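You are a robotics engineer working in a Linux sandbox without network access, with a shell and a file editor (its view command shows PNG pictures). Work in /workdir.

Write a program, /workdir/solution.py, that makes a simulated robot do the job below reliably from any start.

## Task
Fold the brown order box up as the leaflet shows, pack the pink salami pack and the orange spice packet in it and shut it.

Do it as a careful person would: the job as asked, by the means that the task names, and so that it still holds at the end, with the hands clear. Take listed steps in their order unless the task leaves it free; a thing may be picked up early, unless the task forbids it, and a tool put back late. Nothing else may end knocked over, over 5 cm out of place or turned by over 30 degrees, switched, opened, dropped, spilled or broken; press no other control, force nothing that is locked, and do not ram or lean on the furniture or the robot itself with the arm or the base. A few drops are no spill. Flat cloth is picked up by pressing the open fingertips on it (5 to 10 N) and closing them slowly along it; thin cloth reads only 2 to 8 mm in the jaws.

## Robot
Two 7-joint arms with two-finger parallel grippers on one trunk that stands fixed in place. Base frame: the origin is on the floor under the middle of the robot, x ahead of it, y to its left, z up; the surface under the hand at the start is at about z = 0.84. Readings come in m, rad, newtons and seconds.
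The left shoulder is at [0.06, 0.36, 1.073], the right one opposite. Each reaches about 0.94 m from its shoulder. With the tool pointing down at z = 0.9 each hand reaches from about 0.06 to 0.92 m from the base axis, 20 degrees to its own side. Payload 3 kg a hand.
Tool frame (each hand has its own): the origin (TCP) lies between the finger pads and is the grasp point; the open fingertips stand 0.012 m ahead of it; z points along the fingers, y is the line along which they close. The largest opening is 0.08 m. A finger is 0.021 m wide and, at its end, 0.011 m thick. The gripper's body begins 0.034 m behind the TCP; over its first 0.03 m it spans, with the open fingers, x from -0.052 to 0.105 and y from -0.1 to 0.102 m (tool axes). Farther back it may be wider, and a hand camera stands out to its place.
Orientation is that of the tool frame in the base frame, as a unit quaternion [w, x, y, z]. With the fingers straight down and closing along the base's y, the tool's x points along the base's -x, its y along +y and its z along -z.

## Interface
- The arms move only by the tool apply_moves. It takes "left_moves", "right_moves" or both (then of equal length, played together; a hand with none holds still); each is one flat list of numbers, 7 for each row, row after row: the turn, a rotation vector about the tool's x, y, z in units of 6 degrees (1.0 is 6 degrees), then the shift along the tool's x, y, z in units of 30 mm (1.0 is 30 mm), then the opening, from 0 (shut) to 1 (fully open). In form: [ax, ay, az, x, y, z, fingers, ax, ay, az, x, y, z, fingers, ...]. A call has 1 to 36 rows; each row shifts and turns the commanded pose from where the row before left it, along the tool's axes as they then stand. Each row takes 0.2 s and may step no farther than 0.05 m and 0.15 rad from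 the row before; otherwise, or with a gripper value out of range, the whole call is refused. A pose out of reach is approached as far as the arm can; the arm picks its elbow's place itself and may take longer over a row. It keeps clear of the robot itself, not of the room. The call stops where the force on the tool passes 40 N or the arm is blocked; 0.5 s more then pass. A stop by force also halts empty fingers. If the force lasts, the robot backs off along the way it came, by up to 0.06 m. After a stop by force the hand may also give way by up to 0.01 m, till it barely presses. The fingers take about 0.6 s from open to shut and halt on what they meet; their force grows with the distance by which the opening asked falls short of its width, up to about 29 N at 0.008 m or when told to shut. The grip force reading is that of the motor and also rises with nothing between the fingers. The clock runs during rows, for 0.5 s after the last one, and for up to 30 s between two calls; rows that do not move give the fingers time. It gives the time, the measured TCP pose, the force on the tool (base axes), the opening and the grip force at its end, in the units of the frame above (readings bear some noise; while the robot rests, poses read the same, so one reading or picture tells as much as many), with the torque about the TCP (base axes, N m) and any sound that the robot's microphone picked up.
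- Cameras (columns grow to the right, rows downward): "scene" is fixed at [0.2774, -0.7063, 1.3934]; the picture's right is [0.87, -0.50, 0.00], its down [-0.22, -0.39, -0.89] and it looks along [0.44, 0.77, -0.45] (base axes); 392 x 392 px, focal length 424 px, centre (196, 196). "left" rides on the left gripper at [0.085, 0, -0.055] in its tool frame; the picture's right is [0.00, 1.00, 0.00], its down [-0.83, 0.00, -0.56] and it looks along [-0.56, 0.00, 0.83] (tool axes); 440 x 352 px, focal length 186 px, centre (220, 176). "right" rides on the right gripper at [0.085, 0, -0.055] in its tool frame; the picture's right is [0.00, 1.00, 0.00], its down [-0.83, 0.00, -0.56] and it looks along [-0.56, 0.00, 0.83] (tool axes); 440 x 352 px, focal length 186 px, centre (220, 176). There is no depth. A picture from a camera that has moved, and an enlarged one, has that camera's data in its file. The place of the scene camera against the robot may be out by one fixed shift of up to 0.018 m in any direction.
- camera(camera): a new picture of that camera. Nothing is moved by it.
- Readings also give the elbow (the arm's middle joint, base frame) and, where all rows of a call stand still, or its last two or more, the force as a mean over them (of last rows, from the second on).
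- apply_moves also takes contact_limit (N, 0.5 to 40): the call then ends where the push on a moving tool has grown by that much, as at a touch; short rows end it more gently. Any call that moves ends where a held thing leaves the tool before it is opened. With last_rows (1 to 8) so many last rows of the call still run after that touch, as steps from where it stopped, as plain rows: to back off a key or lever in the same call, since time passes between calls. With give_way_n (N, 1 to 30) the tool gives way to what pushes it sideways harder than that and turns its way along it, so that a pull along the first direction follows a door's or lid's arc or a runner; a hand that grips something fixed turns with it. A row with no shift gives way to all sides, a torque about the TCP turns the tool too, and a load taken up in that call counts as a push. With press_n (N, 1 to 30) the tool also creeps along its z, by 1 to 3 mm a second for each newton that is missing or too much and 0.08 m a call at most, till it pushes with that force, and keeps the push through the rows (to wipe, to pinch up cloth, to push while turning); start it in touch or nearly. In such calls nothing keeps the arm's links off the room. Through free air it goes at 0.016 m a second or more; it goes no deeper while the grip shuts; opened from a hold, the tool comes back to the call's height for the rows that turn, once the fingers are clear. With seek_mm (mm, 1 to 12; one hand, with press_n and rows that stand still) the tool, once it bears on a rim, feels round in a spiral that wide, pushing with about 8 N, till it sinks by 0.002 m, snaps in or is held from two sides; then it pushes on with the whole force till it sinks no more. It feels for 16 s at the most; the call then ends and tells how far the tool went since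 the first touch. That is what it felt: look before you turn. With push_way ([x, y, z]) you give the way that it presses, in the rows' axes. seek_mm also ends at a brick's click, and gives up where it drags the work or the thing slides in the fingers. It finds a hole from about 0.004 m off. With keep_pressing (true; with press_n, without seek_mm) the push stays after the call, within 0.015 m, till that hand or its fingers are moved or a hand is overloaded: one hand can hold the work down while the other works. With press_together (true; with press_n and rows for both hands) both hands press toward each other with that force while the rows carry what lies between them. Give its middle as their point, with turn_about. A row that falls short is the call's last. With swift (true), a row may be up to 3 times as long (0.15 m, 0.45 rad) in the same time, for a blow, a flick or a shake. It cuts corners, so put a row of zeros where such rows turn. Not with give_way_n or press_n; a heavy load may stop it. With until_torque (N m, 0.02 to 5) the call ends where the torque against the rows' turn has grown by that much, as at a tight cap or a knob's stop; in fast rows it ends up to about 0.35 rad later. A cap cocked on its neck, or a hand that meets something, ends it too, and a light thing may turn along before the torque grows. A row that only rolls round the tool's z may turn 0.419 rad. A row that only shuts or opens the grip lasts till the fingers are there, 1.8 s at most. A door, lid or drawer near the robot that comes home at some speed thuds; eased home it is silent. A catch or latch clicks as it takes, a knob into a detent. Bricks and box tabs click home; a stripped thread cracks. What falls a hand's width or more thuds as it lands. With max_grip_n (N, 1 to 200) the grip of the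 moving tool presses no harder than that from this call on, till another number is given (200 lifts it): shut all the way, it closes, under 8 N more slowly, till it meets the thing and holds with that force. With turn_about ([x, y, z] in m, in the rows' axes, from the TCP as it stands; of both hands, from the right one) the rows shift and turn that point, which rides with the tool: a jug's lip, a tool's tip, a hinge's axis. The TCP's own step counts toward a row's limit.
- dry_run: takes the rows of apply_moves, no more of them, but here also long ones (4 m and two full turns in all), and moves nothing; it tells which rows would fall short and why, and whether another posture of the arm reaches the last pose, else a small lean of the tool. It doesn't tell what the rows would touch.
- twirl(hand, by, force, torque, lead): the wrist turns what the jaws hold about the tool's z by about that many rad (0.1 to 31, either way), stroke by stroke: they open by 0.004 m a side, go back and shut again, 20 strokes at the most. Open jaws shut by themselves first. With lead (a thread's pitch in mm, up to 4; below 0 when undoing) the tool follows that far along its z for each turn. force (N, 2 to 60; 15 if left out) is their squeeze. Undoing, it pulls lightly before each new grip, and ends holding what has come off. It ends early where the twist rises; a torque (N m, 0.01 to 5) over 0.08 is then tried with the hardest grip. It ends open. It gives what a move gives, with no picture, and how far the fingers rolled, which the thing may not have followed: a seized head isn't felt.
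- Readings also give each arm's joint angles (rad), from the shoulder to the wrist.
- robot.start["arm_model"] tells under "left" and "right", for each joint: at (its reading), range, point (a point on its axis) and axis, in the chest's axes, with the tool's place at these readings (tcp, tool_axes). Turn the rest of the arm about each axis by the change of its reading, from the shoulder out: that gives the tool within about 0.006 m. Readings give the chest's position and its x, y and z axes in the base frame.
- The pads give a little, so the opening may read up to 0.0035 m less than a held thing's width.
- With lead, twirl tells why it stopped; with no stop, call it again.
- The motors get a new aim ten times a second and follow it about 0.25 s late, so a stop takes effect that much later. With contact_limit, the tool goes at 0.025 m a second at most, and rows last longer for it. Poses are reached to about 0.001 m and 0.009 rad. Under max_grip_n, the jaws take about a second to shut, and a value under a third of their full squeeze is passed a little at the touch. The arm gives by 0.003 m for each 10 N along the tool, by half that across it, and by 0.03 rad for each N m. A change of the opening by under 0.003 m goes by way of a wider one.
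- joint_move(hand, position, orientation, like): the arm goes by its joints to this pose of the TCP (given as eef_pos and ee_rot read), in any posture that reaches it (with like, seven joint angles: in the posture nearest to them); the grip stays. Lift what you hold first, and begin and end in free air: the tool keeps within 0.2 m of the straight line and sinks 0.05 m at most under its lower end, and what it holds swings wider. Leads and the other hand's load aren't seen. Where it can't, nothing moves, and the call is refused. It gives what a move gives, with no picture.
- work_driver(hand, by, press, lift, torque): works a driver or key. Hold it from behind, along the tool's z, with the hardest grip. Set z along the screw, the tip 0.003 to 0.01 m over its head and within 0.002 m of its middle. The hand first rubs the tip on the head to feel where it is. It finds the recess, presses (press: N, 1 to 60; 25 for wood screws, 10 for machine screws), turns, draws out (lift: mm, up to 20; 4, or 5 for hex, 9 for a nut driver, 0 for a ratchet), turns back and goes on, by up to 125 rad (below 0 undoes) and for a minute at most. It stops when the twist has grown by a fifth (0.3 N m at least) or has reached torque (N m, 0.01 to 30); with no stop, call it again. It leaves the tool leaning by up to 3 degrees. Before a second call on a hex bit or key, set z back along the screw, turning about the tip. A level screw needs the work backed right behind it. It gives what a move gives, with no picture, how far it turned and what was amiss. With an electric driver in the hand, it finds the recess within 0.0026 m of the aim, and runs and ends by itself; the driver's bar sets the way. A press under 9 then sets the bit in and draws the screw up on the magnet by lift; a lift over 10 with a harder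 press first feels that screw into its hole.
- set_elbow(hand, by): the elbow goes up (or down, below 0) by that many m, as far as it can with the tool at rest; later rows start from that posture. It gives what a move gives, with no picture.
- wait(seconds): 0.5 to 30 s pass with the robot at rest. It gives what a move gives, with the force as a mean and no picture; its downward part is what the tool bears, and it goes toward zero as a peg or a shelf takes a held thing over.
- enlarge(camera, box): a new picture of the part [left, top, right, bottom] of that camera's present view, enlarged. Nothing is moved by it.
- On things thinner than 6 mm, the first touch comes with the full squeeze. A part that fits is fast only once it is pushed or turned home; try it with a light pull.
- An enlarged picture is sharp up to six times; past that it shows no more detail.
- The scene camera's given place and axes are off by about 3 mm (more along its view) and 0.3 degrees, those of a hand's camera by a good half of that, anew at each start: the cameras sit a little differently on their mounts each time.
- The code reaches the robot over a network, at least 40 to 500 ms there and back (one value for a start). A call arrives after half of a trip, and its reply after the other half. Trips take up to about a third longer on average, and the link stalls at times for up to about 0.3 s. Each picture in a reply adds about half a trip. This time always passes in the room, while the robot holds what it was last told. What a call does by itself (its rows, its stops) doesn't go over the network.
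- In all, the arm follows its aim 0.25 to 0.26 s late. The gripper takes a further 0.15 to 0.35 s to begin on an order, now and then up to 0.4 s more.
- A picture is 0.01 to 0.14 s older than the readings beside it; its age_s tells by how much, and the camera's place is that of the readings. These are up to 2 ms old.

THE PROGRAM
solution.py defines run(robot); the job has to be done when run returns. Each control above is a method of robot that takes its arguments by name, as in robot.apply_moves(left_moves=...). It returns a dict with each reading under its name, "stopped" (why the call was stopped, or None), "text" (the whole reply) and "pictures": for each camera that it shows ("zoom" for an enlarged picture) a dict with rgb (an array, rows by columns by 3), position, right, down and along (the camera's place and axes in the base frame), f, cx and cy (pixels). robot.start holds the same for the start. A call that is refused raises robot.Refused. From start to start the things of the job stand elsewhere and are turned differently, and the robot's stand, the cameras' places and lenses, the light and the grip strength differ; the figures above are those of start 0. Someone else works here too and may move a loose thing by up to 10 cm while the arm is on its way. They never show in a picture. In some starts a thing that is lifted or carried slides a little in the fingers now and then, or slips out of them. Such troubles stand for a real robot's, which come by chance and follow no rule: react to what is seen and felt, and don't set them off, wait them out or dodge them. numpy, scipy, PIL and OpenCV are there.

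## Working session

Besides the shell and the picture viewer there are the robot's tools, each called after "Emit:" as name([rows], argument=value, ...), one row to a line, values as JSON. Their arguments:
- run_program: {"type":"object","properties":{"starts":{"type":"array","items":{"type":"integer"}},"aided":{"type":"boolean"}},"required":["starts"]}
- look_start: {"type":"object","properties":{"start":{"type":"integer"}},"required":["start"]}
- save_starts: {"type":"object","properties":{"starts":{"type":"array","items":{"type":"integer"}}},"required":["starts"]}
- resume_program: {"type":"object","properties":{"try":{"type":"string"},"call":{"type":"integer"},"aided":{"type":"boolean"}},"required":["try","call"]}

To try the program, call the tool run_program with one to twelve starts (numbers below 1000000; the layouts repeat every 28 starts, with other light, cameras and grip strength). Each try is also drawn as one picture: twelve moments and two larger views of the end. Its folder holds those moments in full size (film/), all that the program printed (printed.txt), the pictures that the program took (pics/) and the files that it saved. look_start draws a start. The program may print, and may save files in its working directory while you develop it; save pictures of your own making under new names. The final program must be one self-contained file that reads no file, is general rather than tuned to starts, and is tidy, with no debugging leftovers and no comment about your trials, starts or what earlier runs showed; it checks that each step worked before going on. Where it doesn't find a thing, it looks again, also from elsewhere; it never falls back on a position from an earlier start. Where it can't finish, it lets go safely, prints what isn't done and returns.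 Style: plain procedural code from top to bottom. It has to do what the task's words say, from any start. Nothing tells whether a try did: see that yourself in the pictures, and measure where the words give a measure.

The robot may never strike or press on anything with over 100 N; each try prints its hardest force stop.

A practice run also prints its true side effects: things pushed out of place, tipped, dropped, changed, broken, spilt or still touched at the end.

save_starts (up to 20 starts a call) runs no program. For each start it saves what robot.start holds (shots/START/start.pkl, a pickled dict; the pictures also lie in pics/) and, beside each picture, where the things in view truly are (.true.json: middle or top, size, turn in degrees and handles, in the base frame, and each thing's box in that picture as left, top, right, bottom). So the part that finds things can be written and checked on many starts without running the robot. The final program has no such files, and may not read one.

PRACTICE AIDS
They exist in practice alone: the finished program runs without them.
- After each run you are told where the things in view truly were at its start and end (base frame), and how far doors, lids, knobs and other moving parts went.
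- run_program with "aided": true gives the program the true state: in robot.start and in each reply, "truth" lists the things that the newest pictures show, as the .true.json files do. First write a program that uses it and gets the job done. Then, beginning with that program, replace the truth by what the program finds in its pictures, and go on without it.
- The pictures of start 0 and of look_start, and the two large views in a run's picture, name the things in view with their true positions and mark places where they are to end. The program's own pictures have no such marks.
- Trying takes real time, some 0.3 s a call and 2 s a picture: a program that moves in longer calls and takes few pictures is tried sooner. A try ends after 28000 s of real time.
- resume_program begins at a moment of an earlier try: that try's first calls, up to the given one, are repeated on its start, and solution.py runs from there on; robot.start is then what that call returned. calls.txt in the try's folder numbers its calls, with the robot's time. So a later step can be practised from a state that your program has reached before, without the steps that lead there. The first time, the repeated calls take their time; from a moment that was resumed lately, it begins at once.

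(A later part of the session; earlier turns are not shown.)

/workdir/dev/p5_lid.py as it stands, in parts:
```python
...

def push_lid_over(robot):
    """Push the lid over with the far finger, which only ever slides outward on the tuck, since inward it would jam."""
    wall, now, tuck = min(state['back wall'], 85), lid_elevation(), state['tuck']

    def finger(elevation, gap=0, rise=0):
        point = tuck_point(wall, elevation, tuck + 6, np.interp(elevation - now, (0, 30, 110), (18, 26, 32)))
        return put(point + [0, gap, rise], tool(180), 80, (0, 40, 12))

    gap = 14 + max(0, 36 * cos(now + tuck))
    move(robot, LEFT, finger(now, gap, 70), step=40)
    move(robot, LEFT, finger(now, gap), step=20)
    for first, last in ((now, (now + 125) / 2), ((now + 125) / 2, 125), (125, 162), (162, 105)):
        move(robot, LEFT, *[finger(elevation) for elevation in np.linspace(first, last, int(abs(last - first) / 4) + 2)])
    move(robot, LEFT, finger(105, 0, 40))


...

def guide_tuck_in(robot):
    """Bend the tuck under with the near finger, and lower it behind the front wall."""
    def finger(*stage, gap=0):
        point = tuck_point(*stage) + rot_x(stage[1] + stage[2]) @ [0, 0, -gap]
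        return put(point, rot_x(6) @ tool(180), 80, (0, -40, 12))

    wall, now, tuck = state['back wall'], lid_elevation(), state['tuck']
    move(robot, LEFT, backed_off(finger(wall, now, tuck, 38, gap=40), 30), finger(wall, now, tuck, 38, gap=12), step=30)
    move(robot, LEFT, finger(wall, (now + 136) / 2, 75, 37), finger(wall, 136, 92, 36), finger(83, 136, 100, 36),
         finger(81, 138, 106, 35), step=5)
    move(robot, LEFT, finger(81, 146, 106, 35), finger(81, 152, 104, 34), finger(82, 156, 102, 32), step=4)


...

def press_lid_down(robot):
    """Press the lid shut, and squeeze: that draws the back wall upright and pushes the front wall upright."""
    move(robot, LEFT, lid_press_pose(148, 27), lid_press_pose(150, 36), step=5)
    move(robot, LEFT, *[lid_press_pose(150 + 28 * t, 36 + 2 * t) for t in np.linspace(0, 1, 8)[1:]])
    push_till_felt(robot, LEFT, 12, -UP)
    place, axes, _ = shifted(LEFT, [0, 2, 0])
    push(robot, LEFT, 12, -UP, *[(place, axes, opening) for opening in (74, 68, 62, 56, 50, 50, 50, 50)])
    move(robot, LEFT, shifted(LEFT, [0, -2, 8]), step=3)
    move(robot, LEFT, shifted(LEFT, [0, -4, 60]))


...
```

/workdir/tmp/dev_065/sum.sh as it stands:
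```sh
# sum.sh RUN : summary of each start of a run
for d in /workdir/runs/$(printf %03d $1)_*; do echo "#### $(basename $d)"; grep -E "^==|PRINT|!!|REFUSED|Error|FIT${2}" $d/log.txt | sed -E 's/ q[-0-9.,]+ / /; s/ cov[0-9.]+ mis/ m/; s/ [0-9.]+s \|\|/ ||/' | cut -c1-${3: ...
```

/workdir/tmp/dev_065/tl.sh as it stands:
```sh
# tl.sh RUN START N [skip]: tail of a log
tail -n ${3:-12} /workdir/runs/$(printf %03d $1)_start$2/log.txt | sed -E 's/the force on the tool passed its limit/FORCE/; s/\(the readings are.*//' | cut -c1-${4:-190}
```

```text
start 4: the program ran to its end; ended at 915 s after 874 calls; force stops 1, the hardest at 40 N; side effects: none; picture: runs/066_start4/film.png
truly, at the start (base frame, m): brown order box middle [0.624, 0.105, 0.841], turned -106.0 degrees; pink salami pack middle [0.637, -0.383, 0.853], turned -5.0 degrees; brown order box inside top [0.628, 0.103, 0.843], turned -106.0 degrees; orange spice packet middle [0.654, -0.303, 0.852], turned -14.0 degrees; brown order box left outer wall middle [0.657, 0.219, 0.841], turned to -0.0 degrees (shut 90.0, open 0.0); brown order box left back ear middle [0.726, 0.184, 0.841], turned to 0.0 degrees (shut 90.0, open 0.0); brown order box left wall top middle [0.666, 0.251, 0.841], turned to -0.0 degrees (shut 90.0, open 0.0); brown order box left front ear middle [0.581, 0.226, 0.841], turned to -0.0 degrees (shut 90.0, open 0.0); brown order box back wall middle [0.698, 0.083, 0.841], turned to -0.0 degrees (shut 90.0, open 0.0); brown order box front wall middle [0.55, 0.126, 0.841], turned to 0.0 degrees (shut 90.0, open 0.0); brown order box left inner wall middle [0.676, 0.283, 0.841], turned to -0.0 degrees (shut 90.0, open 0.0); brown order box left lid wing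 middle [0.797, 0.157, 0.841], turned to 0.0 degrees (shut 90.0, open 0.0); brown order box lid middle [0.77, 0.062, 0.841], turned to -0.0 degrees (shut 90.0, open 0.0); brown order box right back ear middle [0.667, -0.017, 0.841], turned to 0.0 degrees (shut 90.0, open 0.0); brown order box right outer wall middle [0.59, -0.01, 0.841], turned to -0.0 degrees (shut 90.0, open 0.0); brown order box right front ear middle [0.522, 0.025, 0.841], turned to -0.0 degrees (shut 90.0, open 0.0)
truly, at the end (base frame, m): brown order box middle [0.592, 0.181, 0.841], turned -94.0 degrees; brown order box left wall top middle [0.597, 0.266, 0.903], turned to 87.1 degrees (shut 90.0, open 0.0); brown order box right wall top middle [0.586, 0.096, 0.903], turned to 86.6 degrees (shut 90.0, open 0.0); brown order box left outer wall middle [0.598, 0.27, 0.872], turned to 89.5 degrees (shut 90.0, open 0.0); brown order box right outer wall middle [0.586, 0.093, 0.872], turned to 89.5 degrees (shut 90.0, open 0.0); brown order box left inner wall middle [0.597, 0.263, 0.873], turned to 92.2 degrees (shut 90.0, open 0.0); brown order box right inner wall middle [0.587, 0.1, 0.873], turned to 92.7 degrees (shut 90.0, open 0.0); brown order box lid middle [0.594, 0.181, 0.9], turned to 93.1 degrees (shut 90.0, open 0.0); brown order box front wall middle [0.546, 0.184, 0.872], turned to 90.7 degrees (shut 90.0, open 0.0); small steel tray middle [0.643, -0.344, 0.846], turned -9.0 degrees; order box leaflet middle [0.877, -0.265, 0.973], turned -90.0 degrees; sink plug middle [0.83, 0.69, 0.858], turned 0.0 degrees; sponge middle [0.91, 0.63, 0.856]
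truly, parts that move: brown order box left outer wall turns from 90 (shut) to 0 (open) degrees: -0 at the start, -1.4 to 90.4 on the way, 89.5 at the end; brown order box left back ear turns from 90 (shut) to 0 (open) degrees: 0 at the start, -3.3 to 160.3 on the way, 89.3 at the end; brown order box left wall top turns from 90 (shut) to 0 (open) degrees: -0 at the start, -0 to 90.7 on the way, 87.1 at the end; brown order box left front ear turns from 90 (shut) to 0 (open) degrees: -0 at the start, -18.8 to 166.7 on the way, 89.3 at the end; brown order box back wall turns from 90 (shut) to 0 (open) degrees: -0 at the start, -0 to 138.2 on the way, 89.8 at the end; brown order box front wall turns from 90 (shut) to 0 (open) degrees: 0 at the start, 0 to 146.7 on the way, 90.7 at the end; brown order box left inner wall turns from 90 (shut) to 0 (open) degrees: -0 at the start, -0 to 110.6 on the way, 92.2 at the end; brown order box left lid wing turns from 90 (shut) to 0 (open) degrees: 0 at the start, -0.2 to 172 on the way, 91.1 at the end
shut_lid: the lid does not stay shut
The box is folded, packed and shut.

start 5: the program ran to its end; ended at 932 s after 826 calls; force stops 0; side effects: none; picture: runs/066_start5/film.png
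truly, at the start (base frame, m): brown order box middle [0.699, 0.232, 0.841], turned -90.0 degrees; pink salami pack middle [0.611, -0.259, 0.853], turned -41.0 degrees; brown order box inside top [0.703, 0.232, 0.843], turned -90.0 degrees; orange spice packet middle [0.672, -0.205, 0.852], turned -50.0 degrees; brown order box left front ear middle [0.624, 0.337, 0.841], turned to -0.0 degrees (shut 90.0, open 0.0); brown order box front wall middle [0.622, 0.232, 0.841], turned to 0.0 degrees (shut 90.0, open 0.0); brown order box left outer wall middle [0.699, 0.351, 0.841], turned to -0.0 degrees (shut 90.0, open 0.0); brown order box left wall top middle [0.699, 0.385, 0.841], turned to -0.0 degrees (shut 90.0, open 0.0); brown order box left inner wall middle [0.699, 0.417, 0.841], turned to -0.0 degrees (shut 90.0, open 0.0); small steel tray middle [0.639, -0.231, 0.846], turned -45.0 degrees; brown order box right front ear middle [0.623, 0.127, 0.841], turned to -0.0 degrees (shut 90.0, open 0.0); brown order box left back ear middle [0.774, 0.336, 0.841], turned to 0.0 degrees (shut 90.0, open 0.0); brown order box back wall middle [0.776, 0.231, 0.841], turned to -0.0 degrees (shut 90.0, open 0.0); brown order box right outer wall middle [0.698, 0.113, 0.841], turned to -0.0 degrees (shut 90.0, open 0.0); order box leaflet middle [0.877, -0.165, 0.973], turned -90.0 degrees; brown order box right wall top middle [0.698, 0.079, 0.841], turned to -0.0 degrees (shut 90.0, open 0.0)
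truly, at the end (base frame, m): brown order box middle [0.593, 0.184, 0.841], turned -93.0 degrees; brown order box left wall top middle [0.596, 0.269, 0.903], turned to 89.6 degrees (shut 90.0, open 0.0); brown order box right wall top middle [0.589, 0.099, 0.903], turned to 89.7 degrees (shut 90.0, open 0.0); brown order box left outer wall middle [0.597, 0.272, 0.872], turned to 89.5 degrees (shut 90.0, open 0.0); brown order box right outer wall middle [0.589, 0.095, 0.872], turned to 89.5 degrees (shut 90.0, open 0.0); brown order box left inner wall middle [0.596, 0.265, 0.873], turned to 89.7 degrees (shut 90.0, open 0.0); brown order box right inner wall middle [0.589, 0.103, 0.873], turned to 89.6 degrees (shut 90.0, open 0.0); brown order box lid middle [0.595, 0.184, 0.9], turned to 93.5 degrees (shut 90.0, open 0.0); brown order box front wall middle [0.547, 0.186, 0.872], turned to 91.1 degrees (shut 90.0, open 0.0); small steel tray middle [0.639, -0.231, 0.846], turned -45.0 degrees; order box leaflet middle [0.877, -0.165, 0.973], turned -90.0 degrees
truly, parts that move: brown order box left front ear turns from 90 (shut) to 0 (open) degrees: -0 at the start, -23.5 to 169.8 on the way, 89.3 at the end; brown order box front wall turns from 90 (shut) to 0 (open) degrees: 0 at the start, -0.2 to 148.5 on the way, 91.1 at the end; brown order box left outer wall turns from 90 (shut) to 0 (open) degrees: -0 at the start, -1.4 to 90.4 on the way, 89.5 at the end; brown order box left wall top turns from 90 (shut) to 0 (open) degrees: -0 at the start, -0 to 93.8 on the way, 89.6 at the end; brown order box left inner wall turns from 90 (shut) to 0 (open) degrees: -0 at the start, -0.1 to 110.5 on the way, 89.7 at the end; brown order box right front ear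 turns from 90 (shut) to 0 (open) degrees: -0 at the start, -23.5 to 159.7 on the way, 89.3 at the end; brown order box left back ear turns from 90 (shut) to 0 (open) degrees: 0 at the start, -3.6 to 163.4 on the way, 89.3 at the end; brown order box back wall turns from 90 (shut) to 0 (open) degrees: -0 at the start, -0 to 138.3 on the way, 89.4 at the end
The box is folded, packed and shut.

start 9: the program ran to its end; ended at 935 s after 946 calls; force stops 1, the hardest at 43 N; side effects: none; picture: runs/066_start9/film.png
truly, at the start (base frame, m): brown order box middle [0.627, 0.342, 0.841], turned -55.0 degrees; pink salami pack middle [0.611, -0.124, 0.853], turned -109.0 degrees; brown order box inside top [0.63, 0.344, 0.843], turned -55.0 degrees; orange spice packet middle [0.684, -0.161, 0.852], turned -118.0 degrees; brown order box left front ear middle [0.505, 0.385, 0.841], turned to -0.0 degrees (shut 90.0, open 0.0); brown order box left wall top middle [0.54, 0.467, 0.841], turned to -0.0 degrees (shut 90.0, open 0.0); brown order box left outer wall middle [0.559, 0.439, 0.841], turned to -0.0 degrees (shut 90.0, open 0.0); brown order box left inner wall middle [0.521, 0.494, 0.841], turned to -0.0 degrees (shut 90.0, open 0.0); brown order box front wall middle [0.564, 0.298, 0.841], turned to 0.0 degrees (shut 90.0, open 0.0); small steel tray middle [0.648, -0.14, 0.846], turned -113.0 degrees; brown order box left back ear middle [0.629, 0.471, 0.841], turned to 0.0 degrees (shut 90.0, open 0.0); brown order box back wall middle [0.69, 0.386, 0.841], turned to -0.0 degrees (shut 90.0, open 0.0); brown order box right front ear middle [0.625, 0.212, 0.841], turned to -0.0 degrees (shut 90.0, open 0.0); brown order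 box left lid wing middle [0.695, 0.51, 0.841], turned to 0.0 degrees (shut 90.0, open 0.0); brown order box right outer wall middle [0.695, 0.244, 0.841], turned to -0.0 degrees (shut 90.0, open 0.0); brown order box lid middle [0.752, 0.429, 0.841], turned to -0.0 degrees (shut 90.0, open 0.0)
truly, at the end (base frame, m): brown order box right wall top middle [0.585, 0.144, 0.903], turned to 88.4 degrees (shut 90.0, open 0.0); brown order box left wall top middle [0.589, 0.315, 0.903], turned to 88.3 degrees (shut 90.0, open 0.0); brown order box right outer wall middle [0.585, 0.141, 0.872], turned to 89.5 degrees (shut 90.0, open 0.0); brown order box left outer wall middle [0.589, 0.318, 0.872], turned to 89.5 degrees (shut 90.0, open 0.0); brown order box right inner wall middle [0.585, 0.148, 0.873], turned to 90.9 degrees (shut 90.0, open 0.0); brown order box left inner wall middle [0.589, 0.311, 0.873], turned to 91.1 degrees (shut 90.0, open 0.0); brown order box lid middle [0.589, 0.23, 0.9], turned to 93.3 degrees (shut 90.0, open 0.0); brown order box front wall middle [0.541, 0.231, 0.872], turned to 91.2 degrees (shut 90.0, open 0.0); small steel tray middle [0.648, -0.14, 0.846], turned -113.0 degrees; order box leaflet middle [0.877, -0.065, 0.973], turned -90.0 degrees
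truly, parts that move: brown order box left front ear turns from 90 (shut) to 0 (open) degrees: -0 at the start, -25.6 to 165.5 on the way, 89.3 at the end; brown order box left wall top turns from 90 (shut) to 0 (open) degrees: -0 at the start, -0.1 to 92.4 on the way, 88.3 at the end; brown order box left outer wall turns from 90 (shut) to 0 (open) degrees: -0 at the start, -1.4 to 90.4 on the way, 89.5 at the end; brown order box left inner wall turns from 90 (shut) to 0 (open) degrees: -0 at the start, -0 to 111.1 on the way, 91.1 at the end; brown order box front wall turns from 90 (shut) to 0 (open) degrees: 0 at the start, -0.2 to 149.4 on the way, 91.2 at the end; brown order box left back ear turns from 90 (shut) to 0 (open) degrees: 0 at the start, -3.1 to 164.6 on the way, 89.3 at the end; brown order box back wall turns from 90 (shut) to 0 (open) degrees: -0 at the start, -0 to 138.1 on the way, 89.4 at the end; brown order box right front ear turns from 90 (shut) to 0 (open) degrees: -0 at the start, -25.7 to 162.8 on the way, 89.3 at the end
bring_lid_over: the left hand was stopped: stopped in row 6 (right hand): the force on the tool passed its limit at 43 N (the readings are from after the stop) (forearm on the other arm); the commanded pose is now the measured one
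shut_lid: the lid does not stay shut
shut_lid: the lid does not stay shut
The box is folded, packed and shut.

start 10: the program ran to its end; ended at 726 s after 505 calls; force stops 0; side effects: none; picture: runs/066_start10/film.png
truly, at the start (base frame, m): brown order box middle [0.712, 0.223, 0.841], turned -69.0 degrees; pink salami pack middle [0.665, -0.262, 0.853], turned -9.0 degrees; brown order box inside top [0.716, 0.225, 0.843], turned -69.0 degrees; orange spice packet middle [0.689, -0.184, 0.852], turned -18.0 degrees; brown order box left front ear middle [0.604, 0.294, 0.841], turned to -0.0 degrees (shut 90.0, open 0.0); brown order box front wall middle [0.641, 0.196, 0.841], turned to 0.0 degrees (shut 90.0, open 0.0); small steel tray middle [0.674, -0.223, 0.846], turned -13.0 degrees; brown order box left outer wall middle [0.669, 0.334, 0.841], turned to -0.0 degrees (shut 90.0, open 0.0); brown order box left wall top middle [0.657, 0.366, 0.841], turned to -0.0 degrees (shut 90.0, open 0.0); brown order box left inner wall middle [0.645, 0.397, 0.841], turned to -0.0 degrees (shut 90.0, open 0.0); brown order box right front ear middle [0.68, 0.098, 0.841], turned to -0.0 degrees (shut 90.0, open 0.0); brown order box left back ear middle [0.744, 0.349, 0.841], turned to 0.0 degrees (shut 90.0, open 0.0); brown order box right outer wall middle [0.755, 0.113, 0.841], turned to -0.0 degrees (shut 90.0, open 0.0); brown order box back wall middle [0.784, 0.251, 0.841], turned to -0.0 degrees (shut 90.0, open 0.0); brown order box right wall top middle [0.767, 0.081, 0.841], turned to -0.0 degrees (shut 90.0, open 0.0)
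truly, at the end (base frame, m): brown order box middle [0.615, 0.13, 0.841], turned -91.0 degrees; pink salami pack middle [0.665, -0.262, 0.853], turned -9.0 degrees; brown order box inside top [0.619, 0.13, 0.843], turned -91.0 degrees; orange spice packet middle [0.689, -0.184, 0.852], turned -18.0 degrees; brown order box left front ear middle [0.563, 0.236, 0.87], turned to -14.1 degrees (shut 90.0, open 0.0); brown order box left lid wing middle [0.71, 0.228, 0.936], turned to 0.6 degrees (shut 90.0, open 0.0); brown order box left inner wall middle [0.617, 0.316, 0.842], turned to -0.1 degrees (shut 90.0, open 0.0); brown order box left wall top middle [0.617, 0.283, 0.842], turned to -0.1 degrees (shut 90.0, open 0.0); brown order box left outer wall middle [0.617, 0.249, 0.842], turned to 0.3 degrees (shut 90.0, open 0.0); brown order box left back ear middle [0.677, 0.235, 0.867], turned to -0.9 degrees (shut 90.0, open 0.0); brown order box tuck flap middle [0.738, 0.129, 1.002], turned to 0.2 degrees (shut 90.0, open 0.0); brown order box front wall middle [0.566, 0.131, 0.872], turned to 85.7 degrees (shut 90.0, open 0.0); brown order box lid middle [0.709, 0.129, 0.936], turned to 4.0 degrees (shut 90.0, open 0.0); brown order box back wall middle [0.676, 0.13, 0.869], turned to 61.7 degrees (shut 90.0, open 0.0); brown order box right lid wing middle [0.708, 0.03, 0.936], turned to -0.8 degrees (shut 90.0, open 0.0); brown order box right back ear middle [0.657, 0.04, 0.876], turned to 77.0 degrees (shut 90.0, open 0.0)
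truly, parts that move: brown order box left front ear turns from 90 (shut) to 0 (open) degrees: -0 at the start, -27.7 to 0.1 on the way, -14.1 at the end; brown order box front wall turns from 90 (shut) to 0 (open) degrees: 0 at the start, -0.4 to 149.6 on the way, 85.7 at the end; brown order box left outer wall turns from 90 (shut) to 0 (open) degrees: -0 at the start, -1.5 to 0.8 on the way, 0.3 at the end; brown order box left wall top turns from 90 (shut) to 0 (open) degrees: -0 at the start, -0.1 to -0 on the way, -0.1 at the end; brown order box left inner wall turns from 90 (shut) to 0 (open) degrees: -0 at the start, -0.1 to -0 on the way, -0.1 at the end; brown order box right front ear turns from 90 (shut) to 0 (open) degrees: -0 at the start, -27.7 to 12.9 on the way, 12.9 at the end; brown order box left back ear turns from 90 (shut) to 0 (open) degrees: 0 at the start, -4.1 to 0 on the way, -0.9 at the end; brown order box right outer wall turns from 90 (shut) to 0 (open) degrees: -0 at the start, -0.2 to 3.9 on the way, 0.1 at the end
build_right_side: the side wall did not come up
build_right_side: the side wall did not come up
build_right_side: the side wall did not come up
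Not done: build right side, open lid wide, build left side, prepare right wing, prepare left wing, prepare tuck, pack salami, pack spice, bring lid over, shut lid

start 13: the program ran to its end; ended at 1340 s after 1014 calls; force stops 1, the hardest at 40 N; side effects: none; picture: runs/066_start13/film.png
truly, at the start (base frame, m): brown order box middle [0.748, 0.149, 0.841], turned 36.0 degrees; pink salami pack middle [0.669, -0.279, 0.853], turned 97.0 degrees; brown order box inside top [0.746, 0.152, 0.843], turned 36.0 degrees; orange spice packet middle [0.587, -0.279, 0.852], turned 88.0 degrees; small steel tray middle [0.629, -0.282, 0.846], turned 93.0 degrees; brown order box left lid wing middle [0.579, 0.214, 0.841], turned to 0.0 degrees (shut 90.0, open 0.0); order box leaflet middle [0.875, -0.199, 0.973], turned -90.0 degrees; brown order box lid middle [0.659, 0.273, 0.841], turned to -0.0 degrees (shut 90.0, open 0.0); brown order box left back ear middle [0.619, 0.149, 0.841], turned to 0.0 degrees (shut 90.0, open 0.0); brown order box tuck flap middle [0.617, 0.331, 0.841], turned to -0.0 degrees (shut 90.0, open 0.0); brown order box back wall middle [0.703, 0.212, 0.841], turned to -0.0 degrees (shut 90.0, open 0.0); brown order box left outer wall middle [0.651, 0.079, 0.841], turned to -0.0 degrees (shut 90.0, open 0.0); brown order box left wall top middle [0.624, 0.06, 0.841], turned to -0.0 degrees (shut 90.0, open 0.0); brown order box right lid wing middle [0.739, 0.33, 0.841], turned to 0.0 degrees (shut 90.0, open 0.0); brown order box left inner wall middle [0.597, 0.04, 0.841], turned to -0.0 degrees (shut 90.0, open 0.0); brown order box right back ear middle [0.789, 0.272, 0.841], turned to 0.0 degrees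 (shut 90.0, open 0.0)
truly, at the end (base frame, m): brown order box middle [0.578, 0.182, 0.841], turned -89.0 degrees; brown order box left wall top middle [0.577, 0.267, 0.902], turned to 91.9 degrees (shut 90.0, open 0.0); brown order box right wall top middle [0.58, 0.096, 0.902], turned to 91.5 degrees (shut 90.0, open 0.0); brown order box left outer wall middle [0.577, 0.27, 0.872], turned to 89.5 degrees (shut 90.0, open 0.0); brown order box right outer wall middle [0.58, 0.093, 0.872], turned to 89.5 degrees (shut 90.0, open 0.0); brown order box left inner wall middle [0.577, 0.263, 0.873], turned to 87.4 degrees (shut 90.0, open 0.0); brown order box right inner wall middle [0.58, 0.1, 0.873], turned to 87.8 degrees (shut 90.0, open 0.0); brown order box lid middle [0.581, 0.182, 0.9], turned to 93.7 degrees (shut 90.0, open 0.0); brown order box front wall middle [0.532, 0.181, 0.872], turned to 91.2 degrees (shut 90.0, open 0.0); small steel tray middle [0.659, -0.284, 0.846], turned 93.0 degrees; order box leaflet middle [0.881, -0.2, 0.973], turned -91.0 degrees
truly, parts that move: brown order box left lid wing turns from 90 (shut) to 0 (open) degrees: 0 at the start, 0 to 172 on the way, 93.1 at the end; brown order box lid turns from 90 (shut) to 0 (open) degrees: -0 at the start, -97 to 99.4 on the way, 93.7 at the end; brown order box left back ear turns from 90 (shut) to 0 (open) degrees: 0 at the start, -3.8 to 158.7 on the way, 89.3 at the end; brown order box tuck flap turns from 90 (shut) to 0 (open) degrees: -0 at the start, -4.6 to 109.3 on the way, 85.7 at the end; brown order box back wall turns from 90 (shut) to 0 (open) degrees: -0 at the start, -0.6 to 138.2 on the way, 89.2 at the end; brown order box left outer wall turns from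 90 (shut) to 0 (open) degrees: -0 at the start, -1.4 to 90.3 on the way, 89.5 at the end; brown order box left wall top turns from 90 (shut) to 0 (open) degrees: -0 at the start, -1.6 to 94.4 on the way, 91.9 at the end; brown order box right lid wing turns from 90 (shut) to 0 (open) degrees: 0 at the start, -0.6 to 172 on the way, 92.9 at the end
fold_front_wall: the front wall does not stay upright
pack_spice: the right hand was stopped: stopped in row 6 (right hand): the held thing left the tool; the commanded pose is now the measured one
pack_spice: the right hand did not get hold of the spice packet
The box is folded, packed and shut.

start 16: the program ran to its end; ended at 937 s after 844 calls; force stops 0; side effects: none; picture: runs/066_start16/film.png
truly, at the start (base frame, m): brown order box middle [0.668, 0.142, 0.841], turned -76.0 degrees; pink salami pack middle [0.678, -0.263, 0.853], turned -151.0 degrees; brown order box inside top [0.672, 0.143, 0.843], turned -76.0 degrees; orange spice packet middle [0.708, -0.339, 0.852], turned -160.0 degrees; brown order box left front ear middle [0.568, 0.225, 0.841], turned to -0.0 degrees (shut 90.0, open 0.0); brown order box left outer wall middle [0.638, 0.257, 0.841], turned to -0.0 degrees (shut 90.0, open 0.0); brown order box left wall top middle [0.63, 0.29, 0.841], turned to -0.0 degrees (shut 90.0, open 0.0); brown order box front wall middle [0.593, 0.123, 0.841], turned to 0.0 degrees (shut 90.0, open 0.0); brown order box left inner wall middle [0.621, 0.322, 0.841], turned to -0.0 degrees (shut 90.0, open 0.0); brown order box left back ear middle [0.715, 0.263, 0.841], turned to 0.0 degrees (shut 90.0, open 0.0); small steel tray middle [0.695, -0.299, 0.846], turned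 -155.0 degrees; brown order box back wall middle [0.742, 0.161, 0.841], turned to -0.0 degrees (shut 90.0, open 0.0); brown order box right front ear middle [0.621, 0.022, 0.841], turned to -0.0 degrees (shut 90.0, open 0.0); brown order box left lid wing middle [0.79, 0.276, 0.841], turned to 0.0 degrees (shut 90.0, open 0.0); brown order box right outer wall middle [0.697, 0.027, 0.841], turned to -0.0 degrees (shut 90.0, open 0.0); brown order box lid middle [0.815, 0.18, 0.841], turned to -0.0 degrees (shut 90.0, open 0.0)
truly, at the end (base frame, m): brown order box middle [0.616, 0.132, 0.841], turned -94.0 degrees; brown order box left wall top middle [0.621, 0.217, 0.903], turned to 88.7 degrees (shut 90.0, open 0.0); brown order box right wall top middle [0.61, 0.047, 0.903], turned to 88.6 degrees (shut 90.0, open 0.0); brown order box left outer wall middle [0.621, 0.22, 0.872], turned to 89.5 degrees (shut 90.0, open 0.0); brown order box right outer wall middle [0.61, 0.044, 0.872], turned to 89.5 degrees (shut 90.0, open 0.0); brown order box left inner wall middle [0.621, 0.213, 0.873], turned to 90.6 degrees (shut 90.0, open 0.0); brown order box right inner wall middle [0.61, 0.051, 0.873], turned to 90.7 degrees (shut 90.0, open 0.0); brown order box lid middle [0.618, 0.132, 0.9], turned to 93.6 degrees (shut 90.0, open 0.0); brown order box front wall middle [0.57, 0.135, 0.872], turned to 91.2 degrees (shut 90.0, open 0.0); small steel tray middle [0.695, -0.298, 0.846], turned -155.0 degrees; order box leaflet middle [0.927, -0.265, 0.973], turned -90.0 degrees
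truly, parts that move: brown order box left front ear turns from 90 (shut) to 0 (open) degrees: -0 at the start, -23.8 to 162.2 on the way, 89.3 at the end; brown order box left outer wall turns from 90 (shut) to 0 (open) degrees: -0 at the start, -1.5 to 90.4 on the way, 89.5 at the end; brown order box left wall top turns from 90 (shut) to 0 (open) degrees: -0 at the start, -0 to 92.2 on the way, 88.7 at the end; brown order box front wall turns from 90 (shut) to 0 (open) degrees: 0 at the start, 0 to 148.7 on the way, 91.2 at the end; brown order box left inner wall turns from 90 (shut) to 0 (open) degrees: -0 at the start, -0 to 111.1 on the way, 90.6 at the end; brown order box left back ear turns from 90 (shut) to 0 (open) degrees: 0 at the start, -3.2 to 161.4 on the way, 89.3 at the end; brown order box back wall turns from 90 (shut) to 0 (open) degrees: -0 at the start, -0 to 138 on the way, 89.3 at the end; brown order box right front ear turns from 90 (shut) to 0 (open) degrees: -0 at the start, -23.8 to 169.2 on the way, 89.3 at the end
shut_lid: the lid does not stay shut
The box is folded, packed and shut.

start 25: the program ran to its end; ended at 1161 s after 1006 calls; force stops 0; side effects: none; picture: runs/066_start25/film.png
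truly, at the start (base frame, m): brown order box middle [0.739, 0.231, 0.841], turned 35.0 degrees; pink salami pack middle [0.662, -0.193, 0.853], turned 143.0 degrees; brown order box inside top [0.737, 0.234, 0.843], turned 35.0 degrees; orange spice packet middle [0.605, -0.251, 0.852], turned 134.0 degrees; small steel tray middle [0.636, -0.223, 0.846], turned 139.0 degrees; brown order box left lid wing middle [0.571, 0.3, 0.841], turned to 0.0 degrees (shut 90.0, open 0.0); brown order box left back ear middle [0.61, 0.233, 0.841], turned to 0.0 degrees (shut 90.0, open 0.0); brown order box lid middle [0.653, 0.356, 0.841], turned to -0.0 degrees (shut 90.0, open 0.0); brown order box back wall middle [0.695, 0.294, 0.841], turned to -0.0 degrees (shut 90.0, open 0.0); brown order box left outer wall middle [0.641, 0.163, 0.841], turned to -0.0 degrees (shut 90.0, open 0.0); brown order box left wall top middle [0.613, 0.144, 0.841], turned to -0.0 degrees (shut 90.0, open 0.0); brown order box tuck flap middle [0.612, 0.415, 0.841], turned to -0.0 degrees (shut 90.0, open 0.0); brown order box left inner wall middle [0.586, 0.125, 0.841], turned to -0.0 degrees (shut 90.0, open 0.0); order box leaflet middle [0.877, -0.165, 0.973], turned -90.0 degrees; brown order box left front ear middle [0.695, 0.109, 0.841], turned to -0.0 degrees (shut 90.0, open 0.0); brown order box right lid wing middle [0.734, 0.412, 0.841], turned to 0.0 degrees (shut 90.0, open 0.0)
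truly, at the end (base frame, m): brown order box middle [0.538, 0.209, 0.842], turned -49.0 degrees; pink salami pack middle [0.662, -0.193, 0.853], turned 143.0 degrees; brown order box inside top [0.541, 0.212, 0.843], turned -49.0 degrees; orange spice packet middle [0.605, -0.251, 0.852], turned 134.0 degrees; brown order box left inner wall middle [0.415, 0.349, 0.838], turned to -0.9 degrees (shut 90.0, open 0.0); brown order box left wall top middle [0.437, 0.324, 0.84], turned to -0.7 degrees (shut 90.0, open 0.0); brown order box left outer wall middle [0.459, 0.298, 0.841], turned to -1.5 degrees (shut 90.0, open 0.0); brown order box left back ear middle [0.525, 0.338, 0.842], turned to 0.0 degrees (shut 90.0, open 0.0); brown order box left front ear middle [0.411, 0.238, 0.842], turned to 0.0 degrees (shut 90.0, open 0.0); brown order box left lid wing middle [0.586, 0.384, 0.842], turned to 0.0 degrees (shut 90.0, open 0.0); brown order box back wall middle [0.595, 0.26, 0.842], turned to -0.2 degrees (shut 90.0, open 0.0); brown order box front wall middle [0.48, 0.158, 0.842], turned to 0.4 degrees (shut 90.0, open 0.0); brown order box lid middle [0.652, 0.31, 0.842], turned to 0.1 degrees (shut 90.0, open 0.0); brown order box tuck flap middle [0.706, 0.357, 0.842], turned to 0.0 degrees (shut 90.0, open 0.0); brown order box right back ear middle [0.664, 0.18, 0.842], turned to 0.0 degrees (shut 90.0, open 0.0); brown order box right front ear middle [0.55, 0.08, 0.842], turned to 0.0 degrees (shut 90.0, open 0.0)
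truly, parts that move: brown order box left lid wing turns from 90 (shut) to 0 (open) degrees: 0 at the start, 0 to 0 on the way, 0 at the end; brown order box left back ear turns from 90 (shut) to 0 (open) degrees: 0 at the start, 0 to 0 on the way, 0 at the end; brown order box lid turns from 90 (shut) to 0 (open) degrees: -0 at the start, -0 to 0.1 on the way, 0.1 at the end; brown order box back wall turns from 90 (shut) to 0 (open) degrees: -0 at the start, -0.6 to -0 on the way, -0.2 at the end; brown order box left outer wall turns from 90 (shut) to 0 (open) degrees: -0 at the start, -1.5 to 0.1 on the way, -1.5 at the end; brown order box left wall top turns from 90 (shut) to 0 (open) degrees: -0 at the start, -0.7 to -0 on the way, -0.7 at the end; brown order box tuck flap turns from 90 (shut) to 0 (open) degrees: -0 at the start, -0 to -0 on the way, 0 at the end; brown order box left inner wall turns from 90 (shut) to 0 (open) degrees: -0 at the start, -0.9 to -0 on the way, -0.9 at the end
lay_blank_ready: the flat box could not be laid ready
lay_blank_ready: the flat box could not be laid ready
lay_blank_ready: the flat box could not be laid ready
Not done: lay blank ready, calibrate, raise back wall, fold front wall, build right side, open lid wide, build left side, prepare right wing, prepare left wing, prepare tuck, pack salami, pack spice, bring lid over, shut lid

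start 26: the program ran to its end; ended at 1371 s after 859 calls; force stops 0; side effects: none; picture: runs/066_start26/film.png
truly, at the start (base frame, m): brown order box middle [0.611, 0.271, 0.841], turned -88.0 degrees; pink salami pack middle [0.642, -0.118, 0.853], turned 0.0 degrees; brown order box inside top [0.615, 0.271, 0.843], turned -88.0 degrees; orange spice packet middle [0.653, -0.037, 0.852], turned -9.0 degrees; brown order box left front ear middle [0.533, 0.374, 0.841], turned to -0.0 degrees (shut 90.0, open 0.0); brown order box front wall middle [0.535, 0.269, 0.841], turned to 0.0 degrees (shut 90.0, open 0.0); brown order box left outer wall middle [0.608, 0.39, 0.841], turned to -0.0 degrees (shut 90.0, open 0.0); brown order box left wall top middle [0.607, 0.424, 0.841], turned to -0.0 degrees (shut 90.0, open 0.0); brown order box left inner wall middle [0.606, 0.457, 0.841], turned to -0.0 degrees (shut 90.0, open 0.0); brown order box left back ear middle [0.684, 0.378, 0.841], turned to 0.0 degrees (shut 90.0, open 0.0); brown order box back wall middle [0.689, 0.274, 0.841], turned to -0.0 degrees (shut 90.0, open 0.0); brown order box right front ear middle [0.539, 0.164, 0.841], turned to -0.0 degrees (shut 90.0, open 0.0); brown order box right outer wall middle [0.615, 0.152, 0.841], turned to -0.0 degrees (shut 90.0, open 0.0); brown order box left lid wing middle [0.76, 0.375, 0.841], turned to 0.0 degrees (shut 90.0, open 0.0); brown order box right back ear middle [0.69, 0.168, 0.841], turned to 0.0 degrees (shut 90.0, open 0.0); brown order box lid middle [0.764, 0.276, 0.841], turned to -0.0 degrees (shut 90.0, open 0.0)
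truly, at the end (base frame, m): brown order box left wall top middle [0.578, 0.274, 0.902], turned to 91.7 degrees (shut 90.0, open 0.0); brown order box right wall top middle [0.578, 0.103, 0.902], turned to 91.3 degrees (shut 90.0, open 0.0); brown order box left outer wall middle [0.578, 0.277, 0.872], turned to 89.5 degrees (shut 90.0, open 0.0); brown order box left inner wall middle [0.578, 0.27, 0.873], turned to 87.6 degrees (shut 90.0, open 0.0); brown order box right outer wall middle [0.578, 0.1, 0.872], turned to 89.5 degrees (shut 90.0, open 0.0); brown order box right inner wall middle [0.578, 0.107, 0.873], turned to 88.0 degrees (shut 90.0, open 0.0); small steel tray middle [0.645, -0.079, 0.846], turned -4.0 degrees; brown order box lid middle [0.58, 0.189, 0.9], turned to 93.6 degrees (shut 90.0, open 0.0); brown order box front wall middle [0.532, 0.189, 0.872], turned to 91.2 degrees (shut 90.0, open 0.0); order box leaflet middle [0.868, -0.099, 0.973], turned -89.0 degrees
truly, parts that move: brown order box left front ear turns from 90 (shut) to 0 (open) degrees: -0 at the start, -28.3 to 165.4 on the way, 89.3 at the end; brown order box front wall turns from 90 (shut) to 0 (open) degrees: 0 at the start, -0.3 to 150.1 on the way, 91.2 at the end; brown order box left outer wall turns from 90 (shut) to 0 (open) degrees: -0 at the start, -1.4 to 90.4 on the way, 89.5 at the end; brown order box left wall top turns from 90 (shut) to 0 (open) degrees: -0 at the start, -0.3 to 95.1 on the way, 91.7 at the end; brown order box left inner wall turns from 90 (shut) to 0 (open) degrees: -0 at the start, -0.3 to 110.7 on the way, 87.6 at the end; brown order box left back ear turns from 90 (shut) to 0 (open) degrees: 0 at the start, -4.1 to 161.5 on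 the way, 89.3 at the end; brown order box back wall turns from 90 (shut) to 0 (open) degrees: -0 at the start, -0 to 138.3 on the way, 89.3 at the end; brown order box right front ear turns from 90 (shut) to 0 (open) degrees: -0 at the start, -28.3 to 169.2 on the way, 89.3 at the end
shut_lid: the lid does not stay shut
The box is folded, packed and shut.

start 1: the program ran to its end; ended at 139 s after 103 calls; force stops 0; side effects: none; picture: runs/066_start1/film.png
truly, at the start (base frame, m): brown order box middle [0.251, 0.674, 0.841], turned -41.0 degrees; pink salami pack middle [0.594, 0.234, 0.853], turned -36.0 degrees; brown order box inside top [0.253, 0.677, 0.843], turned -41.0 degrees; orange spice packet middle [0.65, 0.294, 0.852], turned -45.0 degrees; brown order box right inner wall middle [0.391, 0.552, 0.841], turned to -0.0 degrees (shut 90.0, open 0.0); brown order box right wall top middle [0.366, 0.574, 0.841], turned to -0.0 degrees (shut 90.0, open 0.0); brown order box right outer wall middle [0.341, 0.596, 0.841], turned to -0.0 degrees (shut 90.0, open 0.0); brown order box right front ear middle [0.281, 0.548, 0.841], turned to -0.0 degrees (shut 90.0, open 0.0); brown order box right back ear middle [0.379, 0.662, 0.841], turned to 0.0 degrees (shut 90.0, open 0.0); small steel tray middle [0.619, 0.264, 0.846], turned -40.0 degrees; brown order box right lid wing middle [0.425, 0.724, 0.841], turned to 0.0 degrees (shut 90.0, open 0.0); order box leaflet middle [0.737, 0.503, 0.973], turned -45.0 degrees; brown order box front wall middle [0.201, 0.616, 0.841], turned to 0.0 degrees (shut 90.0, open 0.0); brown order box back wall middle [0.301, 0.732, 0.841], turned to -0.0 degrees (shut 90.0, open 0.0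); brown order box lid middle [0.35, 0.789, 0.841], turned to -0.0 degrees (shut 90.0, open 0.0)
truly, at the end (base frame, m): brown order box middle [0.251, 0.674, 0.842], turned -41.0 degrees; pink salami pack middle [0.594, 0.234, 0.853], turned -36.0 degrees; brown order box inside top [0.253, 0.677, 0.843], turned -41.0 degrees; orange spice packet middle [0.65, 0.294, 0.852], turned -45.0 degrees; brown order box left lid wing middle [0.275, 0.854, 0.842], turned to 0.0 degrees (shut 90.0, open 0.0); brown order box left back ear middle [0.221, 0.8, 0.842], turned to 0.0 degrees (shut 90.0, open 0.0); brown order box left wall top middle [0.135, 0.774, 0.842], turned to -0.0 degrees (shut 90.0, open 0.0); brown order box left outer wall middle [0.161, 0.752, 0.842], turned to 0.0 degrees (shut 90.0, open 0.0); brown order box left inner wall middle [0.11, 0.796, 0.842], turned to -0.0 degrees (shut 90.0, open 0.0); brown order box lid middle [0.35, 0.79, 0.842], turned to 0.0 degrees (shut 90.0, open 0.0); brown order box back wall middle [0.301, 0.733, 0.841], turned to 0.0 degrees (shut 90.0, open 0.0); brown order box tuck flap middle [0.397, 0.844, 0.842], turned to -0.0 degrees (shut 90.0, open 0.0); brown order box left front ear middle [0.122, 0.686, 0.842], turned to 0.0 degrees (shut 90.0, open 0.0); brown order box right lid wing middle [0.425, 0.724, 0.842], turned to -0.0 degrees (shut 90.0, open 0.0); brown order box front wall middle [0.201, 0.616, 0.842], turned to 0.0 degrees (shut 90.0, open 0.0); brown order box right back ear middle [0.38, 0.663, 0.842], turned to 0.0 degrees (shut 90.0, open 0.0)
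truly, parts that move: brown order box right inner wall turns from 90 (shut) to 0 (open) degrees: -0 at the start, -0 to -0 on the way, -0 at the end; brown order box right wall top turns from 90 (shut) to 0 (open) degrees: -0 at the start, -0 to -0 on the way, -0 at the end; brown order box right outer wall turns from 90 (shut) to 0 (open) degrees: -0 at the start, -0 to -0 on the way, 0 at the end; brown order box right front ear turns from 90 (shut) to 0 (open) degrees: -0 at the start, -0 to -0 on the way, 0 at the end; brown order box right back ear turns from 90 (shut) to 0 (open) degrees: 0 at the start, 0 to 0 on the way, 0 at the end; brown order box right lid wing turns from 90 (shut) to 0 (open) degrees: 0 at the start, 0 to 0 on the way, -0 at the end; brown order box front wall turns from 90 (shut) to 0 (open) degrees: 0 at the start, 0 to 0 on the way, 0 at the end; brown order box back wall turns from 90 (shut) to 0 (open) degrees: -0 at the start, -0 to -0 on the way, 0 at the end
survey: the left hand cannot reach its place
survey: the left hand cannot reach its place
survey: the left hand cannot reach its place
Not done: survey, lay blank ready, calibrate, raise back wall, fold front wall, build right side, open lid wide, build left side, prepare right wing, prepare left wing, prepare tuck, pack salami, pack spice, bring lid over, shut lid
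```

```bash
cd /workdir; cp -r dev tmp/dev_066; for s in 23 17 2 4 9; do echo "### $s"; awk '/== bring_lid/{f=1} f{print}' runs/066_start$s/log.txt | grep -vE "go_near|hold_wall|let_go|leave_wall|ease_off" | sed -E 's/the force on the tool passed its limit/FORCE/; s/\(the readings are.*//; s/ \| (salami|spice).*t[0-9.None]+ ?//; s/ cov[0-9.]+ mis/ m/; s/ [LR]W=(8[89]|9[0-3])//g; s/guide_tuck_in/g/; s/press_lid_down/p/; s/push_lid_over/o/; s/ [0-9.]+s \|\|/ ||/' | cut -c1-130 | head -$([ $s = 23 ] && echo 40 || echo 31) | ( [ $s = 23 ] && cat || grep -E "FIT|PRINT| p:| o:.*L=[6-9]|!!" ); done
```

```text
### 23
== bring_lid_over call 713 t=766.4 real 1750s
 FIT27 lr 662,66,-89.2 FW=87 BW=82 L=-39 TF=50 RW=96 m0.44 || err 0.1,0.2,-0.2 RW+4
 725 bear_down:499 R 86,-5,64.7 F2,-7,23 w56.2  | FW=88 BW=82 L=-40 TF=50 | box 0,-0,0
 727 o:1370 L -22,91,209.5 F-0,0,2 w80.0  | FW=88 BW=82 L=-40 TF=50 | box 0,-0,0
 729 o:1371 L -22,92,140.4 F-0,1,0 w80.0  | FW=88 BW=82 L=-40 TF=50 | box 0,0,0
 731 o:1373 L -22,4,168.9 F0,-0,1 w80.0  | FW=88 BW=82 L=2 TF=58 | box 0,1,0
 733 o:1373 L -22,-67,136.2 F0,-1,0 w80.0  | FW=88 BW=82 L=41 TF=62 | box 0,1,0
 735 o:1373 L -21,-97,71.6 F-1,-2,3 w79.5  | FW=88 BW=82 L=80 TF=68 | box 0,1,0
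 737 o:1373 L -22,-35,158.2 F-1,-0,-1 w80.1  | FW=88 BW=82 L=36 TF=56 | box 0,1,0
 739 o:1374 L -22,-35,198.8 F0,1,0 w80.1  | FW=88 BW=82 L=36 TF=56 | box 0,1,0
 FIT28 lr 662,67,-89.2 FW=87 BW=84 L=33 TF=56 RW=96 m0.46 || err 0.6,0.5,-0.2 RW+4
== shut_lid call 751 t=806.1 real 1845s
 756 bear_down:499 R 88,-4,63.7 F0,-5,24 w55.9  | FW=88 BW=82 L=36 TF=56 | box 1,-0,0
 758 g:1395 L -21,16,163.5 F-0,-0,0 w80.1  | FW=88 BW=82 L=36 TF=56 | box 1,-0,0
 760 g:1396 L -22,11,95.7 F-0,-3,2 w80.2  | FW=88 BW=82 L=53 TF=105 | box 1,0,0
 762 g:1398 L -22,3,71.8 F0,-1,1 w80.2  | FW=88 BW=82 L=70 TF=101 | box 1,0,0
 764 p:1409 L -23,-16,77.3 F-1,0,0 w80.1  | FW=88 BW=82 L=70 TF=95 | box 1,0,0
 766 p:1410 L -23,-22,63.6 F-1,1,4 w80.1  | FW=86 BW=83 L=90 TF=87 | box 1,1,0
 768 p:1411 L -23,-22,56.0 F-2,-2,8 w79.8  | FW=86 BW=82 L=101 TF=77 | box 1,1,0
 770 p:1413 L -22,-20,58.3 F-2,-0,13 w52.5  | FW=91 BW=90 L=94 TF=86 | box 1,1,0
 772 p:1414 L -23,-22,59.3 F0,0,-1 w50.4  | FW=91 BW=89 L=94 TF=86 | box 1,1,0
 774 p:1415 L -22,-27,120.5 F-0,-0,0 w50.4  | FW=91 BW=89 L=94 TF=86 | box 1,1,0
 FIT29 lr 662,68,-88.9 FW=93 BW=88 L=88 TF=88 RW=95 m0.35 || err -0.5,1.7,0.1 L-5 RW+4
PRINT The box is folded, packed and shut.
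== end call 786 t=842.5 real 1939s
== extra
 FIT30 lr 662,69,-88.9 FW=94 BW=89 L=91 TF=88 RW=95 m0.24 || FW+3 RW+4
### 17
 FIT27 lr 608,126,-89.0 FW=88 BW=83 L=-37 TF=45 RW=100 m0.34 || err 1.3,-0.7,0.0 RW+7
 726 o:1373 L -22,-100,75.2 F-1,-1,3 w80.0  | FW=87 BW=85 L=75 TF=72 LW=94 | box -1,-1,1
 FIT28 lr 608,126,-88.8 FW=87 BW=88 L=26 TF=59 LW=94 RW=100 m0.33 || err 1.3,-1.6,0.2 BW+3 L-4 RW+7
 755 p:1409 L -21,-16,78.7 F-1,1,1 w80.0  | FW=87 BW=85 L=61 TF=84 LW=94 | box -2,-0,-0
 757 p:1410 L -22,-23,65.5 F-0,-0,6 w80.0  | FW=87 BW=86 L=83 TF=57 LW=94 | box -2,0,-0
 759 p:1411 L -22,-22,63.0 F-2,-3,10 w79.6  | FW=87 BW=86 L=87 TF=44 LW=94 | box -2,0,-0
 761 p:1413 L -21,-22,64.4 F-2,-6,12 w53.7  | FW=91 BW=91 L=84 TF=68 LW=94 | box -2,1,-0
 763 p:1414 L -22,-24,65.8 F1,-2,1 w50.3  | FW=91 BW=91 L=83 TF=68 LW=94 | box -2,1,-0
 765 p:1415 L -22,-28,125.8 F0,0,-0 w50.0  | FW=91 BW=91 L=46 TF=61 LW=94 | box -2,1,-0
 FIT29 lr 609,129,-89.2 FW=93 BW=92 L=44 TF=63 LW=94 RW=100 m0.21 || err 0.7,0.5,-0.2 L-3 RW+7
PRINT shut_lid: the lid does not stay shut
 FIT30 lr 611,128,-89.3 FW=92 BW=95 L=42 TF=62 LW=94 RW=100 m0.32 || err 3.1,-1.1,-0.3 BW+3 L-4 RW+7
 809 p:1409 L -24,-15,78.0 F-0,0,-0 w79.9  | FW=91 L=70 TF=100 LW=94 | box -2,-2,0
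 811 p:1410 L -24,-22,64.1 F1,1,4 w79.9  | FW=91 L=88 TF=90 LW=94 | box -2,-2,0
### 2
 FIT26 lr 578,182,-91.7 FW=88 BW=82 L=-37 TF=46 m0.35 || err -0.7,-0.6,0.3 
PRINT bring_lid_over: the left hand was stopped: stopped in row 1 (left hand): the arm was blocked (forearm on the other arm); the
 FIT27 lr 580,184,-91.9 FW=88 BW=107 L=-33 TF=78 m0.45 || err -0.5,-0.7,0.1 BW+23 L-39 TF+20
 FIT28 lr 583,184,-91.8 FW=85 BW=108 L=-32 TF=74 m0.45 || err 2.3,-0.7,0.2 FW-3 BW+24 L-39 TF+17
 797 o:1370 L -23,31,228.1 F-1,1,0 w80.0  | FW=88 BW=84 L=6 TF=57 LW=94 RW=94 | box -1,-2,-0
 799 o:1371 L -22,31,157.6 F0,-1,1 w80.0  | FW=88 BW=84 L=6 TF=57 LW=94 RW=94 | box -1,-2,-0
 805 o:1373 L -21,-91,67.8 F-1,-7,10 w78.8  | FW=88 BW=83 L=92 TF=26 LW=94 RW=94 | box -1,-1,-0
 FIT29 lr 595,184,-92.2 FW=74 BW=114 L=5 TF=70 m0.32 || err 13.2,-0.6,-0.2 FW-14 BW+31 L-43 TF+22
 836 p:1409 L -23,-15,76.8 F-0,-0,-0 w80.1  | FW=88 BW=83 L=66 TF=96 LW=94 RW=94 | box -0,-11,0
### 4
 FIT28 lr 590,179,-92.9 FW=87 BW=80 L=-35 TF=44 m0.28 || err 0.9,-0.5,0.1 
 751 o:1373 L -21,-96,74.4 F-1,-4,4 w79.2  | FW=87 BW=82 L=77 TF=74 | box -1,0,-0
 FIT29 lr 590,180,-93.1 FW=87 BW=84 L=29 TF=57 m0.23 || err 0.8,-0.1,-0.1 
 782 p:1409 L -21,-15,78.9 F-1,-1,0 w80.1  | FW=87 BW=83 L=64 TF=82 | box -0,-0,0
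 784 p:1410 L -21,-21,64.6 F-1,-2,7 w79.6  | FW=87 BW=84 L=86 TF=50 | box -0,-0,0
 786 p:1411 L -21,-21,63.5 F-2,-3,11 w79.7  | FW=87 BW=84 L=88 TF=45 | box -0,-0,0
 788 p:1413 L -21,-21,65.9 F-2,-7,12 w55.5  | FW=91 BW=91 L=81 TF=78 | box -0,1,0
 790 p:1414 L -21,-21,70.4 F-0,-2,2 w50.8  | FW=91 BW=89 L=79 TF=76 | box -0,2,0
 792 p:1415 L -21,-26,129.2 F0,0,-0 w49.4  | FW=91 BW=89 L=47 TF=60 | box -0,2,0
 FIT30 lr 592,179,-93.8 FW=92 BW=91 L=45 TF=61 m0.14 || err 0.5,-1.5,0.2 RW+3
PRINT shut_lid: the lid does not stay shut
 FIT31 lr 592,180,-93.8 FW=92 BW=90 L=46 TF=59 m0.19 || err 1.0,-0.2,0.2 RW+3
### 9
 FIT26 lr 580,224,-89.2 FW=87 BW=82 L=-37 TF=46 m0.35 || err 1.5,-0.6,-0.2 
PRINT bring_lid_over: the left hand was stopped: stopped in row 6 (right hand): FORCE at 43 N 
 FIT27 lr 565,225,-89.1 FW=103 BW=100 L=-35 TF=72 m0.57 || err -15.6,-1.1,-0.1 FW+15 BW+17 L-41 TF+17
 FIT28 lr 567,226,-89.1 FW=100 BW=100 L=-35 TF=75 m0.56 || err -13.1,-0.8,-0.1 FW+13 BW+18 L-41 TF+20
 763 o:1370 L -21,47,226.3 F-1,0,-0 w80.0  | FW=88 BW=83 L=6 TF=55 | box -1,13,0
 765 o:1371 L -21,49,154.7 F-0,0,-0 w80.0  | FW=88 BW=83 L=6 TF=55 | box -1,13,0
 771 o:1373 L -22,-88,64.1 F-1,-2,5 w79.6  | FW=90 BW=86 L=83 TF=65 | box -1,13,0
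 FIT29 lr 597,226,-88.9 FW=76 BW=98 L=23 TF=55 m0.37 || err 16.3,-1.1,0.1 FW-14 BW+15 L-15
 802 p:1409 L -22,-17,78.2 F1,-1,0 w80.1  | FW=90 BW=82 L=63 TF=95 | box -2,-14,-1
 804 p:1410 L -23,-21,72.2 F-2,4,24 w80.1  | FW=90 BW=83 L=64 TF=95 | box -2,-14,-1
```

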